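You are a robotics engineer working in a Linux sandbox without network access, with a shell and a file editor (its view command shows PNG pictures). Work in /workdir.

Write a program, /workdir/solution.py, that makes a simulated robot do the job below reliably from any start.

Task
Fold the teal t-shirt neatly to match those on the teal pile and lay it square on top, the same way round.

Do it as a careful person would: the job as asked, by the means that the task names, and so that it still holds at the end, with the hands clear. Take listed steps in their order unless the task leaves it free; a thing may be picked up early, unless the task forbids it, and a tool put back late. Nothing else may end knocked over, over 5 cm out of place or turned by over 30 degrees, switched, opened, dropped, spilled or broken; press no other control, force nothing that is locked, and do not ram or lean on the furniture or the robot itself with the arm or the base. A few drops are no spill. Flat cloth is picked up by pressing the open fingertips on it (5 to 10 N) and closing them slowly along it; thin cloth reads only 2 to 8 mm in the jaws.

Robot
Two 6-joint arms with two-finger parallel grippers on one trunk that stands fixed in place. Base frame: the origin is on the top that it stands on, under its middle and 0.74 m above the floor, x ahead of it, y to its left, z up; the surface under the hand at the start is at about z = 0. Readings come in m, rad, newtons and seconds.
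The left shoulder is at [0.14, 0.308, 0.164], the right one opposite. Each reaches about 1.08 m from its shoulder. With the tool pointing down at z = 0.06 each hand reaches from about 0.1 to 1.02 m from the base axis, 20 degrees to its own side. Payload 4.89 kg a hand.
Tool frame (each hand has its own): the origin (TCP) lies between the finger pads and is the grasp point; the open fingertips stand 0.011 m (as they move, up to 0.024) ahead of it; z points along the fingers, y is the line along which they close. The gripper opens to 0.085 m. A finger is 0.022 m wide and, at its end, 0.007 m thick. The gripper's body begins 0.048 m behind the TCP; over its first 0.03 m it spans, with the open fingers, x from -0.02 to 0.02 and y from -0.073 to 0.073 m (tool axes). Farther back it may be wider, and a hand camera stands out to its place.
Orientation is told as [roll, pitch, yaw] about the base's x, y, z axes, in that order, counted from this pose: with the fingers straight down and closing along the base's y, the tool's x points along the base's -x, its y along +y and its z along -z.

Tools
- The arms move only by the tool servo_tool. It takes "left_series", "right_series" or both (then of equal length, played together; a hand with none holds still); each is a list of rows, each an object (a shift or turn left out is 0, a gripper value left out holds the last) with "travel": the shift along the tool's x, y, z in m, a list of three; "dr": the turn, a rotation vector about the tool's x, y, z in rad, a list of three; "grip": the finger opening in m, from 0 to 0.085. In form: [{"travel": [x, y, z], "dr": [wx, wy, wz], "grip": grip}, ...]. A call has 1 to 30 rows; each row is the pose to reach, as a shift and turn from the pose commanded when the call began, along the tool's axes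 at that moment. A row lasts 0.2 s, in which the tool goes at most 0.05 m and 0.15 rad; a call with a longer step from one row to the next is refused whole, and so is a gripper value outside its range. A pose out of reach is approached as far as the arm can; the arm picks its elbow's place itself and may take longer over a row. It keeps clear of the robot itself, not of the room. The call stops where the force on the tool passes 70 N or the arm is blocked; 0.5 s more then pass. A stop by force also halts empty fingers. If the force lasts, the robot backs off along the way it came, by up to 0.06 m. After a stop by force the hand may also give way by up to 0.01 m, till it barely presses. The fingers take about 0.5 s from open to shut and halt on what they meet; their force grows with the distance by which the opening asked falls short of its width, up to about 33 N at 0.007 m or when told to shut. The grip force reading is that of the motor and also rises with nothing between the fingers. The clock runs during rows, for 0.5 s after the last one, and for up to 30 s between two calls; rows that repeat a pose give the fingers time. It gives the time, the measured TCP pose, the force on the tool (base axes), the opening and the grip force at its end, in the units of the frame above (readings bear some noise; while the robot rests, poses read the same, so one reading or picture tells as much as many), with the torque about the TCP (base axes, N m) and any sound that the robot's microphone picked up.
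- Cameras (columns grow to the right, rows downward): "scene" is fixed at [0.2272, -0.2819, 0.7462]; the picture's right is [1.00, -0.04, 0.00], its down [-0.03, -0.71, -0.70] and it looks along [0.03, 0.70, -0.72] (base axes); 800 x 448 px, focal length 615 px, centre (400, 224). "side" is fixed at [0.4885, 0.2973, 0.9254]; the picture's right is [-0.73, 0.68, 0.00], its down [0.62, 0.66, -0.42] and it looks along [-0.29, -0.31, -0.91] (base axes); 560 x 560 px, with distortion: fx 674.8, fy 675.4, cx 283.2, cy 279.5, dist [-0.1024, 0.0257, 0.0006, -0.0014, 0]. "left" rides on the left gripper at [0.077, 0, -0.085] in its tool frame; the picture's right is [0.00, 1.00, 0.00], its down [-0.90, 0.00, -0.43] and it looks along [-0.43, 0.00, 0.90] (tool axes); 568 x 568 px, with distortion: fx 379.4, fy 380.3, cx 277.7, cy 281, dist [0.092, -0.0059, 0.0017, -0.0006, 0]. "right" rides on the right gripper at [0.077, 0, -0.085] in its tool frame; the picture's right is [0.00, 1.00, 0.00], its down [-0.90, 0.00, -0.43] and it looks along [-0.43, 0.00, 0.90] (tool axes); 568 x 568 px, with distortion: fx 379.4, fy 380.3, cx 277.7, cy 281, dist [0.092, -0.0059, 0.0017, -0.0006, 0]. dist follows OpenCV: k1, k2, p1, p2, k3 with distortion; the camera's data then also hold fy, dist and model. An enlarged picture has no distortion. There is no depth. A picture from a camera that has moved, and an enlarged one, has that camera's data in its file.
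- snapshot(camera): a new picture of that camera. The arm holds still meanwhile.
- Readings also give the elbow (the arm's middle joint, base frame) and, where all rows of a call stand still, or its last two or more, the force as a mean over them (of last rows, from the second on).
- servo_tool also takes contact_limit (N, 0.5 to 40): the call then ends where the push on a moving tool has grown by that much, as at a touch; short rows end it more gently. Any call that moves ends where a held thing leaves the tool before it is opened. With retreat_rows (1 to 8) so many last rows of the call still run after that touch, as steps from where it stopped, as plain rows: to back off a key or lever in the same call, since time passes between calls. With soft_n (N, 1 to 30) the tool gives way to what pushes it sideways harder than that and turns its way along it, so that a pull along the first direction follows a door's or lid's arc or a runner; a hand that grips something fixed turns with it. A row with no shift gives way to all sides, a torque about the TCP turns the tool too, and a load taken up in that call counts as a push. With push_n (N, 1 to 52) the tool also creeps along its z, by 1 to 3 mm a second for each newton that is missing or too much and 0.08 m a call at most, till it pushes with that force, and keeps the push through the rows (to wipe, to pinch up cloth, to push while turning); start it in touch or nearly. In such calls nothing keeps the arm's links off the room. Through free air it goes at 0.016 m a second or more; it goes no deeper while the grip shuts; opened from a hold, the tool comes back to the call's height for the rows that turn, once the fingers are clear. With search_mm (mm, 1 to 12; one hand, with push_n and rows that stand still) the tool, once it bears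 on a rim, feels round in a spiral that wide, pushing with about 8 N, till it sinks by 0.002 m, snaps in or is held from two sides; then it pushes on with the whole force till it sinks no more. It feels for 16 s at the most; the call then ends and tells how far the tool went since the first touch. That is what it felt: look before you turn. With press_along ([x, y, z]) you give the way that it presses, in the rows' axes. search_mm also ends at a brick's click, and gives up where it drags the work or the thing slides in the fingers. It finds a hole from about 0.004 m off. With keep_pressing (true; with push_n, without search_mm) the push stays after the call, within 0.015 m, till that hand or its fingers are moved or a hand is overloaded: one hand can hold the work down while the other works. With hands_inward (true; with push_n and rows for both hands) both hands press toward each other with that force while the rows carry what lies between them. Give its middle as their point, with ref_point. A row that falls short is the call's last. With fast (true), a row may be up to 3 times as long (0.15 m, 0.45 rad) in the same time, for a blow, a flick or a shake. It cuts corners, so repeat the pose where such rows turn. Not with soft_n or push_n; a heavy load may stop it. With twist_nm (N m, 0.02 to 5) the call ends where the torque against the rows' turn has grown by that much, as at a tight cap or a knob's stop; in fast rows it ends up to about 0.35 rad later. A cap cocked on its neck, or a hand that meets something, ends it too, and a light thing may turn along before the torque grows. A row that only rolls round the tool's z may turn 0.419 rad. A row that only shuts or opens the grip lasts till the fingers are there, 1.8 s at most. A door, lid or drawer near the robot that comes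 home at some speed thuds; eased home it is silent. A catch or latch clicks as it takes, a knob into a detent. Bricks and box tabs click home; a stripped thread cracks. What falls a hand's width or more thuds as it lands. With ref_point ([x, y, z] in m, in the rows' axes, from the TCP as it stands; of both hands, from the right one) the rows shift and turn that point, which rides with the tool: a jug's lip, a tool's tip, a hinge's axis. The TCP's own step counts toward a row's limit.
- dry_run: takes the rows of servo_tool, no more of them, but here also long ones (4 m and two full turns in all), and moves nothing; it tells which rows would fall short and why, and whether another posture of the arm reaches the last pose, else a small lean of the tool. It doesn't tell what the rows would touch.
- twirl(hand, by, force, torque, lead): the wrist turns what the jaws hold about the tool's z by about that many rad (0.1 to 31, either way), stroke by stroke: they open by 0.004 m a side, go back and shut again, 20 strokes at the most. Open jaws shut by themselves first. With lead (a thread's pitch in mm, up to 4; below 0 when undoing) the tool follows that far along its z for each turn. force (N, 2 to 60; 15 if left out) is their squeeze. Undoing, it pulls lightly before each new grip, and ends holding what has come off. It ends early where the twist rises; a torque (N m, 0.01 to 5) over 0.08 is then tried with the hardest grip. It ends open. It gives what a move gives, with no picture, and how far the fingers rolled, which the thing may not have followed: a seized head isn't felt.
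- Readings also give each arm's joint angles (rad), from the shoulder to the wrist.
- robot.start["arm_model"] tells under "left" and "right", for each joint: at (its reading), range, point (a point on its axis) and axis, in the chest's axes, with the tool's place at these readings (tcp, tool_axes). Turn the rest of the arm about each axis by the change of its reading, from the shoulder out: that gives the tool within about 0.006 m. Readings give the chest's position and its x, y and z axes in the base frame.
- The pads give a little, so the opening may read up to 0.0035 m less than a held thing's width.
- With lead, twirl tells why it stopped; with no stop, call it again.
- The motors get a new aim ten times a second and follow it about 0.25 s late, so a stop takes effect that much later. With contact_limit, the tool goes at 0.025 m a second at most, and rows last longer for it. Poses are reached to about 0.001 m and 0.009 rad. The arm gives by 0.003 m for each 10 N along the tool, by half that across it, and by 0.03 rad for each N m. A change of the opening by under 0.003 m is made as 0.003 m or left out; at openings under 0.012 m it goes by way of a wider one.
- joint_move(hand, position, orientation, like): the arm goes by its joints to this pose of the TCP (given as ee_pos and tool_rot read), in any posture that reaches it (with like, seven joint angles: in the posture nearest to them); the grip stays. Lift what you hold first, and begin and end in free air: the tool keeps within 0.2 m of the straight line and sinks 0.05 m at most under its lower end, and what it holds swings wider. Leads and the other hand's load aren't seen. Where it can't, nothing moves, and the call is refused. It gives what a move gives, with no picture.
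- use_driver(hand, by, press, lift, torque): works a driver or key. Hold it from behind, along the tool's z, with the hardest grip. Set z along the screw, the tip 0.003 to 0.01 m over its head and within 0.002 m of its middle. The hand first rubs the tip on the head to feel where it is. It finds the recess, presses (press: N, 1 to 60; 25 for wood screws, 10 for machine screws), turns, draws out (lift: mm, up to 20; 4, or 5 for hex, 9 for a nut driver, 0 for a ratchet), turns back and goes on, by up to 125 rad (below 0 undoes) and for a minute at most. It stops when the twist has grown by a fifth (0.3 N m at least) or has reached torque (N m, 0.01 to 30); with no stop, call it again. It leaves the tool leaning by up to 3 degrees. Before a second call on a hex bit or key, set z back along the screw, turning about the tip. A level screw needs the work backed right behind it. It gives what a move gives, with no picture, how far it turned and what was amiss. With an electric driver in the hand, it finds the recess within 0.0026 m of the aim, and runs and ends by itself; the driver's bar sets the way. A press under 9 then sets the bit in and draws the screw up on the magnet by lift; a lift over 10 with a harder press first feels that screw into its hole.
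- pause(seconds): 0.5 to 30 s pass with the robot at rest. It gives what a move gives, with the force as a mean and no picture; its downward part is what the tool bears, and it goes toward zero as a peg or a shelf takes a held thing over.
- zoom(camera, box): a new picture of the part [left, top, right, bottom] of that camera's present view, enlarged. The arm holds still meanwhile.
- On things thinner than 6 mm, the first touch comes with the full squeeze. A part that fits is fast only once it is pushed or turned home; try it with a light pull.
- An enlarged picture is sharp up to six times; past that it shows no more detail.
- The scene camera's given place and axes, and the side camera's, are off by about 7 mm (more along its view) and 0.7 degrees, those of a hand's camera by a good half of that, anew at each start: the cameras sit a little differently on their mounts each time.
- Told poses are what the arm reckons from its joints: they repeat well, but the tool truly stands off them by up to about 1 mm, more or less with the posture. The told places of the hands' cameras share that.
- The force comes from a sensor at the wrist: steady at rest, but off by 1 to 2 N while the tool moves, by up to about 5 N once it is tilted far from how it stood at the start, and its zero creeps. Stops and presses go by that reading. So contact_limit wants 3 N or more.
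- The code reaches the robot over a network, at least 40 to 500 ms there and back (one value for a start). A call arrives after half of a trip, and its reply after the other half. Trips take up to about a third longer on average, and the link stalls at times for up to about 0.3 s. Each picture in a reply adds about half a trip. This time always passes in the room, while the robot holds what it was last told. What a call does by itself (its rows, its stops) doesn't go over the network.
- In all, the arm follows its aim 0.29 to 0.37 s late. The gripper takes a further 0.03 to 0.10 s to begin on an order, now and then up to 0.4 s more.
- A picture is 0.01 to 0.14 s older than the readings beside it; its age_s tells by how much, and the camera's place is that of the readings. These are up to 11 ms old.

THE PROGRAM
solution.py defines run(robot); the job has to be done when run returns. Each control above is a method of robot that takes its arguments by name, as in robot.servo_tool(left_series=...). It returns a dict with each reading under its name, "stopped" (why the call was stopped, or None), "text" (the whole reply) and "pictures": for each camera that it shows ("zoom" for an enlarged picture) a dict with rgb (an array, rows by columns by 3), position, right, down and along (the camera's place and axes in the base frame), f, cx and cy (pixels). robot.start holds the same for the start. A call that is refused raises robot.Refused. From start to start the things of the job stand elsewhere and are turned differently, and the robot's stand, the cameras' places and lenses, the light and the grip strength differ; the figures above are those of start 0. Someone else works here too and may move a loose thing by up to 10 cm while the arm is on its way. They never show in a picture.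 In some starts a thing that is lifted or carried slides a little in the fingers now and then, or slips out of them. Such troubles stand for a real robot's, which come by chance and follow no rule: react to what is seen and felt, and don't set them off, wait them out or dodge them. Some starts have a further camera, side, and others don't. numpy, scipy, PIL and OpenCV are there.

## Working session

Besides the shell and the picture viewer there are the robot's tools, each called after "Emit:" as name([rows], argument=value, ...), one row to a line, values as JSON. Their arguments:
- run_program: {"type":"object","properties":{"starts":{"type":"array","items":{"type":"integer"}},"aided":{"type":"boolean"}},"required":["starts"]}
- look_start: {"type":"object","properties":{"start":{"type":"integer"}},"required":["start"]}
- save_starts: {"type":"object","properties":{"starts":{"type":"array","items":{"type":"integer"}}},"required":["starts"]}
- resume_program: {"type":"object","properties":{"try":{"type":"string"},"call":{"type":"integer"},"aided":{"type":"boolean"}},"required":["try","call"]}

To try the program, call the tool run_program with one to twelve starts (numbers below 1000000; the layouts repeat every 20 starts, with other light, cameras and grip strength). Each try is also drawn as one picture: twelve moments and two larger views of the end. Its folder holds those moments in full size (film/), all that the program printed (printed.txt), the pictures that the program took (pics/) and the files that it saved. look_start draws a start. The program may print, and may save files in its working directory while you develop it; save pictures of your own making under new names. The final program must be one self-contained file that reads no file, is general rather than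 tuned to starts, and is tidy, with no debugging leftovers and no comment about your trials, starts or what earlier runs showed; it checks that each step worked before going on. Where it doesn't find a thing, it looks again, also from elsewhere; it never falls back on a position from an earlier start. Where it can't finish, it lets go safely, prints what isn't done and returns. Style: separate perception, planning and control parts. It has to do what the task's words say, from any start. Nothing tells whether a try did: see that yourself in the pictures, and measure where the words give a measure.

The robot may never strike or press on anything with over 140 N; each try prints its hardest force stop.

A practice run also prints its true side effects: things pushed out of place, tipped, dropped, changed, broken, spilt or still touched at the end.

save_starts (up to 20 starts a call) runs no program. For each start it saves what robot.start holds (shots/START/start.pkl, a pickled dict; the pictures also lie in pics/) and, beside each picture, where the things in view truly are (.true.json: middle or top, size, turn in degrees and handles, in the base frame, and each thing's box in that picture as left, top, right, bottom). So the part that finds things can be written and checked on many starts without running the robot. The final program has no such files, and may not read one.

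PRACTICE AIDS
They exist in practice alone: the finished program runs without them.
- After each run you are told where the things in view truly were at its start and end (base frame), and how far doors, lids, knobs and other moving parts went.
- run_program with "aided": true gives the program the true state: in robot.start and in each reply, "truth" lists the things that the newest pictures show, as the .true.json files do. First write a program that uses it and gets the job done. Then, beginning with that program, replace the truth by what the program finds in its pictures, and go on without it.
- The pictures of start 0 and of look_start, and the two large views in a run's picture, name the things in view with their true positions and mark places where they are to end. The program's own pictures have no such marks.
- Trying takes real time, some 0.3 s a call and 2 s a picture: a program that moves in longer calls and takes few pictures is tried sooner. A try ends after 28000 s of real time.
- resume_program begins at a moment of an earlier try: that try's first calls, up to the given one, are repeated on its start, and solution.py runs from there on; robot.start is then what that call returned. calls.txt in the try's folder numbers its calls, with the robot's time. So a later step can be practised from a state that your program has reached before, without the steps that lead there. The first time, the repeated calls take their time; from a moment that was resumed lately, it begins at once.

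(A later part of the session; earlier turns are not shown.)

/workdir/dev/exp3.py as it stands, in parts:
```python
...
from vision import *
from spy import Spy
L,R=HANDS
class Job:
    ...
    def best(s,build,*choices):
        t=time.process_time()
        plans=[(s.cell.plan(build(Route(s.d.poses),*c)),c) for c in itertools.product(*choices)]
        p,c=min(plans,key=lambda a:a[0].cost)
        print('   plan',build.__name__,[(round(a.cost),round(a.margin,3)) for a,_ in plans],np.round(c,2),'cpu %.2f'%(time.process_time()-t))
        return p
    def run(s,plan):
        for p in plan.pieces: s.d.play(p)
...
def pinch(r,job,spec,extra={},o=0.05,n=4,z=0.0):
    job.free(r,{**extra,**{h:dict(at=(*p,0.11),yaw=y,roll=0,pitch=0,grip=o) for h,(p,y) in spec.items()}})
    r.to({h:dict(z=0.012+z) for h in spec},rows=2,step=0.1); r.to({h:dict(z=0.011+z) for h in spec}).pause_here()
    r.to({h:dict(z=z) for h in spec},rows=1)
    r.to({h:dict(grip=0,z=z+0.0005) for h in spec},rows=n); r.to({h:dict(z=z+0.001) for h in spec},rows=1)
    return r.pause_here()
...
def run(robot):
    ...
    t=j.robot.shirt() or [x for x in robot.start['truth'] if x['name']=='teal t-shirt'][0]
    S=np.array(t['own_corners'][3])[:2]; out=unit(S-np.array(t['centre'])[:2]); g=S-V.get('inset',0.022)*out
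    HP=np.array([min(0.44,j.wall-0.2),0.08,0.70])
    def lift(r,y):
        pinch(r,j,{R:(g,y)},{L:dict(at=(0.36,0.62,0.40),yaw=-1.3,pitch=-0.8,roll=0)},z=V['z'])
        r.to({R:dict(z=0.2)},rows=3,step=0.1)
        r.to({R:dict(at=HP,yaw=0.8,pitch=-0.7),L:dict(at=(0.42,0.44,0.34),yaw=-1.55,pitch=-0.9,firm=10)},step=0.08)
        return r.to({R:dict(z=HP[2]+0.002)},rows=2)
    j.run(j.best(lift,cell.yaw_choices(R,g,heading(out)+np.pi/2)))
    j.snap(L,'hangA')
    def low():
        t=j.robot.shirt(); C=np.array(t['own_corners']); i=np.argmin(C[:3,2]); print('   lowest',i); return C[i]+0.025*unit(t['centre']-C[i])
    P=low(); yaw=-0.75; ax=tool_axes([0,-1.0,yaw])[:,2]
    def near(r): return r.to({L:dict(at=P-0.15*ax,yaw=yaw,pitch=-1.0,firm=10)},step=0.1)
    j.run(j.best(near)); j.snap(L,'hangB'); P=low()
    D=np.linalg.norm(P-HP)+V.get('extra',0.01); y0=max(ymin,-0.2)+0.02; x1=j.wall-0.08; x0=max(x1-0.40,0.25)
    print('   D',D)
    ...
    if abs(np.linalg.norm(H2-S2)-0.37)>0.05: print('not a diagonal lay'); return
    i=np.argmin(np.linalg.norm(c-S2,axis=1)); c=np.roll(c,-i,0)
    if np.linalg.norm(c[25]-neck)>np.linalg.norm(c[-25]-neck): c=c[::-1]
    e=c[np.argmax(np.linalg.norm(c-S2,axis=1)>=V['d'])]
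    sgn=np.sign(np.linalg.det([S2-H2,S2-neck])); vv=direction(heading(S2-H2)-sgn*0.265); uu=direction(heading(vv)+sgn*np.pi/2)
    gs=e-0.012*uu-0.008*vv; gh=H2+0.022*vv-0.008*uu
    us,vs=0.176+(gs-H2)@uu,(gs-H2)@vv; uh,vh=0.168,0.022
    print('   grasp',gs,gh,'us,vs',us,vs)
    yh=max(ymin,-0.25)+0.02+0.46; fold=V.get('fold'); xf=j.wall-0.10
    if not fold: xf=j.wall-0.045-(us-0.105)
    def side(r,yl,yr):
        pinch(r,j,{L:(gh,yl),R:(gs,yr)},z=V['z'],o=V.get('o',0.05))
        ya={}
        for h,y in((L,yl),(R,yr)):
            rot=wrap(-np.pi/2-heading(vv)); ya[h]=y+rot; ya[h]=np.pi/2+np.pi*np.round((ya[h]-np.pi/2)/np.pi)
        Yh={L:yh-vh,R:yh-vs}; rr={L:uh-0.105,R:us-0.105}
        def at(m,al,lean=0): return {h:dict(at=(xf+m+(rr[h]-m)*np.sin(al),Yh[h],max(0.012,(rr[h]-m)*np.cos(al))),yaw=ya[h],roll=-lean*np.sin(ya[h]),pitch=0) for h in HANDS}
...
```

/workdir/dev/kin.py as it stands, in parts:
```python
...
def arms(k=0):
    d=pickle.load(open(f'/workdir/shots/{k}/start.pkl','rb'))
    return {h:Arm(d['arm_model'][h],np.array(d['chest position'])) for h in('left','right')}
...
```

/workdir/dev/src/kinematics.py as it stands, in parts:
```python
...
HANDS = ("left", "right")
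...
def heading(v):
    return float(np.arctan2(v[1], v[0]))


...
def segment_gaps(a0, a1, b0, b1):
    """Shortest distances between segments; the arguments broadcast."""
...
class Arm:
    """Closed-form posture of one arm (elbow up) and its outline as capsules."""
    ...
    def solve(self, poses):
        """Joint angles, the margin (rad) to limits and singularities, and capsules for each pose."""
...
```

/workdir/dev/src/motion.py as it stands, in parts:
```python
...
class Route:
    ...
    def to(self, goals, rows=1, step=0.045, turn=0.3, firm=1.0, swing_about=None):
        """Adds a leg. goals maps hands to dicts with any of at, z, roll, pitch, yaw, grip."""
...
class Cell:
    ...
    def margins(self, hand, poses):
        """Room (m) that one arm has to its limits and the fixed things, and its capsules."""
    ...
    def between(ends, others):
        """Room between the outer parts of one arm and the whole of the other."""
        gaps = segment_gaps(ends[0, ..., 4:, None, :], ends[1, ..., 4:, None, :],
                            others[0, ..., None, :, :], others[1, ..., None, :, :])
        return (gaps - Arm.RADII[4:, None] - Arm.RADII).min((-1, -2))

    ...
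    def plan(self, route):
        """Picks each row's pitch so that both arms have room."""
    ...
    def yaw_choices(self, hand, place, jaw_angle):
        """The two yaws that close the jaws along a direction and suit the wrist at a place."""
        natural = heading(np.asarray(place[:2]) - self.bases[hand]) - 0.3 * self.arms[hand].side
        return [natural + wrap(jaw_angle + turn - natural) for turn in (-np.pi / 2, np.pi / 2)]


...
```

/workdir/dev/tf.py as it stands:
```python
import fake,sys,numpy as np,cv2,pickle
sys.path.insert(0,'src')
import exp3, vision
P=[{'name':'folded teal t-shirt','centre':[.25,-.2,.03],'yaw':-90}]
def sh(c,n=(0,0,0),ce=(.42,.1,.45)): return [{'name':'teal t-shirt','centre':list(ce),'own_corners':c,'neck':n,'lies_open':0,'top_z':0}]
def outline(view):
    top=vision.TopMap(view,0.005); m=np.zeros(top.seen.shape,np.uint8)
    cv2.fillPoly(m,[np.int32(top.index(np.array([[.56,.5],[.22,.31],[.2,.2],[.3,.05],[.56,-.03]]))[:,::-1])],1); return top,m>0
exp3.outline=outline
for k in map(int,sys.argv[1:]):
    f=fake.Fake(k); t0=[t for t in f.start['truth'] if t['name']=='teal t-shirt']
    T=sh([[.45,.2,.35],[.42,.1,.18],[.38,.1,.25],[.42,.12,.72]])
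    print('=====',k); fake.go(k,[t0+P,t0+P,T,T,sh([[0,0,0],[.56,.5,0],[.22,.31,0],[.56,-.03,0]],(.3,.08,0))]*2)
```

```bash
cd /workdir/dev; cat > dbg.py <<'EOF'
from motion import *
def explain(cell,plan,lim=0.012):
    P={h:np.vstack([p[h] for p in plan.pieces]) for h in HANDS}
    E={h:cell.arms[h].solve(P[h]) for h in HANDS}
    for h,o in(HANDS,HANDS[::-1]):
        room,ends=cell.margins(h,P[h]); b=cell.between(ends,E[o][2]); rad=Arm.RADII
        for i in np.where(np.minimum(room,b)<lim)[0]:
            g=segment_gaps(ends[0,i,4:,None],ends[1,i,4:,None],E[o][2][0,i,None],E[o][2][1,i,None])-rad[4:,None]-rad
            a,c=np.unravel_index(g.argmin(),g.shape)
            print('      why',h,i,np.round(P[h][i],2),'room %.3f slack %.2f wall %.3f between %.3f (%d,%d)'%(room[i],E[h][1][i],(cell.wall-ends[:,i,:,0].max(0)-rad).min(),b[i],a+4,c),np.round(E[h][0][i],2))
EOF
python3 - <<'EOF'
import re
s=open('exp3.py').read()
s=s.replace("from spy import Spy","from spy import Spy\nfrom dbg import explain")
s=s.replace("[(round(a.cost),round(a.margin,3)) for a,_ in plans]","[(round(a.cost),round(float(a.margin),3)) for a,_ in plans]")
s=s.replace("        return p\n    def run","        if p.margin<0.005: explain(s.cell,p,0.005)\n        return p\n    def run")
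open('exp3.py','w').write(s)
EOF
python3 tf.py 3 10 0 2>&1 | cut -c1-190 | grep -E '==|plan|!!|grasp|Error|Trace|line|why'
```

```text
===== 3
   plan look [(2, 0.109)] [] cpu 0.01
   plan lift [(974, -0.047), (1419, -0.053)] [1.2] cpu 0.06
      why right 6 [ 0.28  0.39  0.13  0.   -1.2   1.2   0.05] room 0.061 slack 0.75 wall 0.268 between -0.047 (8,1) [ 1.12  0.88  1.62  3.7   1.5  -0.03]
      why right 7 [ 0.28  0.39  0.08  0.   -1.2   1.2   0.05] room 0.012 slack 0.75 wall 0.268 between -0.014 (8,1) [ 1.12  0.97  1.6   3.78  1.5  -0.03]
      why right 8 [ 0.28  0.39  0.03  0.   -1.    1.2   0.05] room -0.009 slack 0.75 wall 0.267 between 0.000 (10,1) [ 1.13  0.97  1.59  3.55  1.51 -0.04]
      why right 9 [ 0.28  0.39  0.03  0.   -0.9   1.2   0.05] room 0.003 slack 0.75 wall 0.264 between -0.007 (10,1) [ 1.13  0.93  1.57  3.4   1.51 -0.04]
      why right 10 [ 0.28  0.39  0.02  0.   -0.9   1.2   0.05] room -0.008 slack 0.75 wall 0.264 between -0.005 (10,1) [ 1.13  0.95  1.57  3.42  1.51 -0.04]
      why right 11 [ 0.28  0.39  0.02  0.   -0.9   1.2   0.04] room -0.006 slack 0.75 wall 0.265 between -0.005 (10,1) [ 1.13  0.95  1.57  3.42  1.51 -0.04]
      why right 12 [ 0.28  0.39  0.02  0.   -0.9   1.2   0.02] room -0.006 slack 0.75 wall 0.265 between -0.004 (10,1) [ 1.13  0.94  1.58  3.42  1.51 -0.04]
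      why right 13 [ 0.28  0.39  0.02  0.   -0.9   1.2   0.01] room -0.005 slack 0.75 wall 0.265 between -0.004 (10,1) [ 1.13  0.94  1.58  3.42  1.51 -0.04]
      why right 14 [ 0.28  0.39  0.02  0.   -0.9   1.2   0.  ] room -0.005 slack 0.75 wall 0.265 between -0.004 (10,1) [ 1.13  0.94  1.58  3.42  1.51 -0.04]
      why right 15 [ 0.28  0.39  0.02  0.   -0.9   1.2   0.  ] room -0.005 slack 0.75 wall 0.265 between -0.005 (10,1) [ 1.13  0.94  1.58  3.42  1.51 -0.04]
      why right 16 [ 0.28  0.38  0.09  0.   -1.1   1.2   0.  ] room 0.034 slack 0.75 wall 0.269 between -0.022 (8,1) [ 1.12  0.9   1.62  3.62  1.5  -0.03]
      why right 17 [ 0.28  0.39  0.15  0.   -1.    1.2   0.  ] room 0.086 slack 0.75 wall 0.268 between -0.033 (8,1) [ 1.13  0.74  1.61  3.35  1.51 -0.04]
      why right 18 [ 0.28  0.38  0.22  0.   -1.2   1.2   0.  ] room 0.090 slack 0.75 wall 0.269 between -0.026 (8,2) [ 1.12  0.71  1.63  3.54  1.5  -0.03]
      why right 19 [ 0.3   0.34  0.28  0.   -1.2   1.15  0.  ] room 0.112 slack 0.75 wall 0.267 between 0.004 (8,2) [ 1.08  0.55  1.72  3.47  1.51 -0.02]
   plan near [(4, 0.029)] [] cpu 0.01
     !! left sound: joint step 1.03
   plan catch [(20, 0.024)] [] cpu 0.04
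   grasp [0.22611075 0.26701892] [0.54987186 0.47889501] us,vs 0.2430173605509986 0.4015854693852719
   plan side [(31, 0.02), (5045, -0.057), (38, 0.015), (5044, -0.057)] [0.77 0.77] cpu 0.27
===== 10
   plan look [(2, 0.106)] [] cpu 0.01
   plan lift [(65, -0.003), (74, -0.003)] [1.72] cpu 0.06
      why right 6 [ 0.25  0.32  0.13  0.   -1.2   1.72  0.05] room 0.061 slack 0.49 wall 0.218 between -0.003 (9,1) [ 0.92  0.79  1.82  3.67  0.84 -0.36]
      why right 17 [ 0.25  0.32  0.16  0.   -0.9   1.72  0.  ] room 0.089 slack 0.59 wall 0.232 between 0.001 (9,1) [ 0.96  0.58  1.78  3.11  1.01 -0.53]
   plan near [(4, 0.029)] [] cpu 0.01
     !! left sound: joint step 1.03
   plan catch [(19, 0.024)] [] cpu 0.04
   grasp [0.22211075 0.23701892] [0.54987186 0.47889501] us,vs 0.22437387123547184 0.42542703615723226
   plan side [(28, 0.022), (5299, -0.053), (27, 0.022), (5295, -0.053)] [-2.37  0.77] cpu 0.28
===== 0
   plan look [(2, 0.107)] [] cpu 0.01
   plan lift [(54, 0.001), (68, -0.0)] [1.91] cpu 0.06
      why right 6 [ 0.23  0.31  0.13  0.   -1.1   1.91  0.05] room 0.062 slack 0.41 wall 0.257 between 0.001 (9,1) [ 0.91  0.71  1.83  3.35  0.72 -0.61]
      why right 17 [ 0.23  0.31  0.15  0.   -1.1   1.91  0.  ] room 0.061 slack 0.41 wall 0.257 between 0.001 (9,1) [ 0.9   0.65  1.84  3.3   0.72 -0.62]
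   plan near [(4, 0.029)] [] cpu 0.01
     !! left sound: joint step 1.03
   plan catch [(20, 0.024)] [] cpu 0.04
   grasp [0.22611075 0.26701892] [0.54987186 0.47889501] us,vs 0.2430173605509986 0.4015854693852719
   plan side [(44, 0.001), (6689, -0.06), (44, 0.001), (6685, -0.06)] [-2.37  0.77] cpu 0.25
      why right 45 [ 0.64  0.01  0.14 -0.35  0.1   1.57  0.  ] room 0.001 slack 0.72 wall 0.001 between 0.212 (10,10) [ 0.53  0.54  1.53  2.33  1.83 -1.09]
```

```bash
cd /workdir/dev; python3 - <<'EOF'
s=open('exp3.py').read()
s=s.replace("""    def lift(r,y):
        pinch(r,j,{R:(g,y)},{L:dict(at=(0.36,0.62,0.40),yaw=-1.3,pitch=-0.8,roll=0)},z=V['z'])
        r.to({R:dict(z=0.2)},rows=3,step=0.1)
""","""    def lift(r,y,pk):
        park=[dict(at=(0.36,0.62,0.40),yaw=-1.3,pitch=-0.8,roll=0),dict(at=(j.wall-0.1,0.47,0.55),yaw=0,pitch=-0.5,roll=0),dict(at=(j.wall-0.1,0.36,0.62),yaw=0,pitch=-0.7,roll=0)][pk]
        pinch(r,j,{R:(g,y)},{L:park},z=V['z'])
        if pk: r.to({R:dict(z=0.06)},rows=1,step=0.1); r.to({R:dict(at=(0.38,0.2,0.22))},rows=3,step=0.1); r.to({R:dict(at=(0.40,0.12,0.32)),L:dict(at=(0.45,0.55,0.5),yaw=-0.8)},step=0.08)
        else: r.to({R:dict(z=0.2)},rows=3,step=0.1)
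""")
s=s.replace("cell.yaw_choices(R,g,heading(out)+np.pi/2)))","cell.yaw_choices(R,g,heading(out)+np.pi/2),range(3)))")
s=s.replace("def near(r): return r.to({L:dict(at=P-0.15*ax,yaw=yaw,pitch=-1.0,firm=10)},step=0.1)","def near(r): return r.to({L:dict(at=P-0.15*ax,yaw=yaw,pitch=-1.0,firm=10)},step=0.07)")
s=s.replace("fold=V.get('fold'); xf=j.wall-0.10","fold=V.get('fold'); xf=j.wall-0.11")
open('exp3.py','w').write(s)
EOF
python3 tf.py 15 18 7 14 9 2 3 10 0 5 4 6 2>&1 | cut -c1-190 | grep -E '==|plan|!!|Error|Trace|line|why' | grep -v -E 'plan (look|near|catch)'
```

```text
===== 15
   plan lift [(15, 0.022), (13, 0.035), (14, 0.035), (16, 0.022), (14, 0.035), (15, 0.035)] [1.78 1.  ] cpu 0.17
     !! left sound: joint step 0.83
   plan side [(30, 0.023), (6649, -0.064), (29, 0.02), (6644, -0.064)] [-2.37  0.77] cpu 0.24
===== 18
   plan lift [(13, 0.034), (13, 0.034), (14, 0.034), (14, 0.034), (14, 0.034), (15, 0.034)] [1.54 1.  ] cpu 0.17
     !! left sound: joint step 0.83
   plan side [(33, 0.02), (6640, -0.062), (43, 0.013), (6642, -0.062)] [0.77 0.77] cpu 0.24
===== 7
   plan lift [(13, 0.034), (13, 0.034), (14, 0.034), (14, 0.034), (15, 0.034), (15, 0.034)] [1.33 1.  ] cpu 0.17
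     !! left sound: joint step 0.83
   plan side [(28, 0.021), (6887, -0.066), (27, 0.023), (6885, -0.066)] [-2.37  0.77] cpu 0.22
===== 14
   plan lift [(14, 0.026), (13, 0.028), (14, 0.035), (19, 0.024), (14, 0.028), (15, 0.035)] [1.6 1. ] cpu 0.16
     !! left sound: joint step 0.83
   plan side [(24, 0.018), (7545, -0.071), (23, 0.017), (7544, -0.071)] [-2.37  0.77] cpu 0.23
===== 9
   plan lift [(17, 0.018), (13, 0.035), (13, 0.035), (21, 0.018), (14, 0.035), (15, 0.035)] [1.45 1.  ] cpu 0.16
     !! left sound: joint step 0.83
   plan side [(30, 0.023), (7041, -0.064), (29, 0.021), (7038, -0.064)] [-2.37  0.77] cpu 0.23
===== 2
   plan lift [(14, 0.034), (14, 0.034), (14, 0.034), (21, 0.004), (15, 0.034), (15, 0.034)] [1.54 1.  ] cpu 0.17
     !! left sound: joint step 0.83
   plan side [(29, 0.023), (6686, -0.065), (28, 0.021), (6683, -0.065)] [-2.37  0.77] cpu 0.22
===== 3
   plan lift [(974, -0.047), (13, 0.033), (13, 0.045), (1419, -0.053), (315, -0.005), (315, -0.005)] [1.2 1. ] cpu 0.17
     !! left sound: joint step 0.83
   plan side [(31, 0.02), (4779, -0.057), (39, 0.015), (4779, -0.057)] [0.77 0.77] cpu 0.24
===== 10
   plan lift [(65, -0.003), (29, 0.008), (14, 0.037), (74, -0.003), (30, 0.008), (15, 0.037)] [1.72 2.  ] cpu 0.17
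     !! left sound: joint step 0.83
   plan side [(28, 0.022), (5043, -0.052), (27, 0.022), (5041, -0.052)] [-2.37  0.77] cpu 0.24
===== 0
   plan lift [(54, 0.001), (32, 0.014), (15, 0.017), (68, -0.0), (34, 0.014), (16, 0.015)] [1.91 2.  ] cpu 0.17
     !! left sound: joint step 0.83
   plan side [(34, 0.011), (6405, -0.059), (34, 0.011), (6401, -0.059)] [-2.37  0.77] cpu 0.25
===== 5
   plan lift [(13, 0.042), (13, 0.042), (13, 0.042), (13, 0.042), (14, 0.042), (14, 0.042)] [1.39 0.  ] cpu 0.17
     !! left sound: joint step 0.63
     !! left sound: joint step 0.83
   plan side [(47, 0.015), (4649, -0.058), (48, 0.012), (4653, -0.058)] [0.77 0.77] cpu 0.25
===== 4
   plan lift [(14, 0.034), (14, 0.034), (14, 0.034), (440, -0.058), (50, 0.011), (51, 0.011)] [1.16 1.  ] cpu 0.18
     !! left sound: joint step 0.83
   plan side [(29, 0.022), (6225, -0.059), (28, 0.02), (6221, -0.059)] [-2.37  0.77] cpu 0.24
===== 6
   plan lift [(19, 0.016), (13, 0.035), (14, 0.035), (24, 0.016), (14, 0.035), (15, 0.035)] [1.96 1.  ] cpu 0.18
     !! left sound: joint step 0.83
   plan side [(27, 0.019), (7414, -0.067), (26, 0.021), (7412, -0.067)] [-2.37  0.77] cpu 0.24
```

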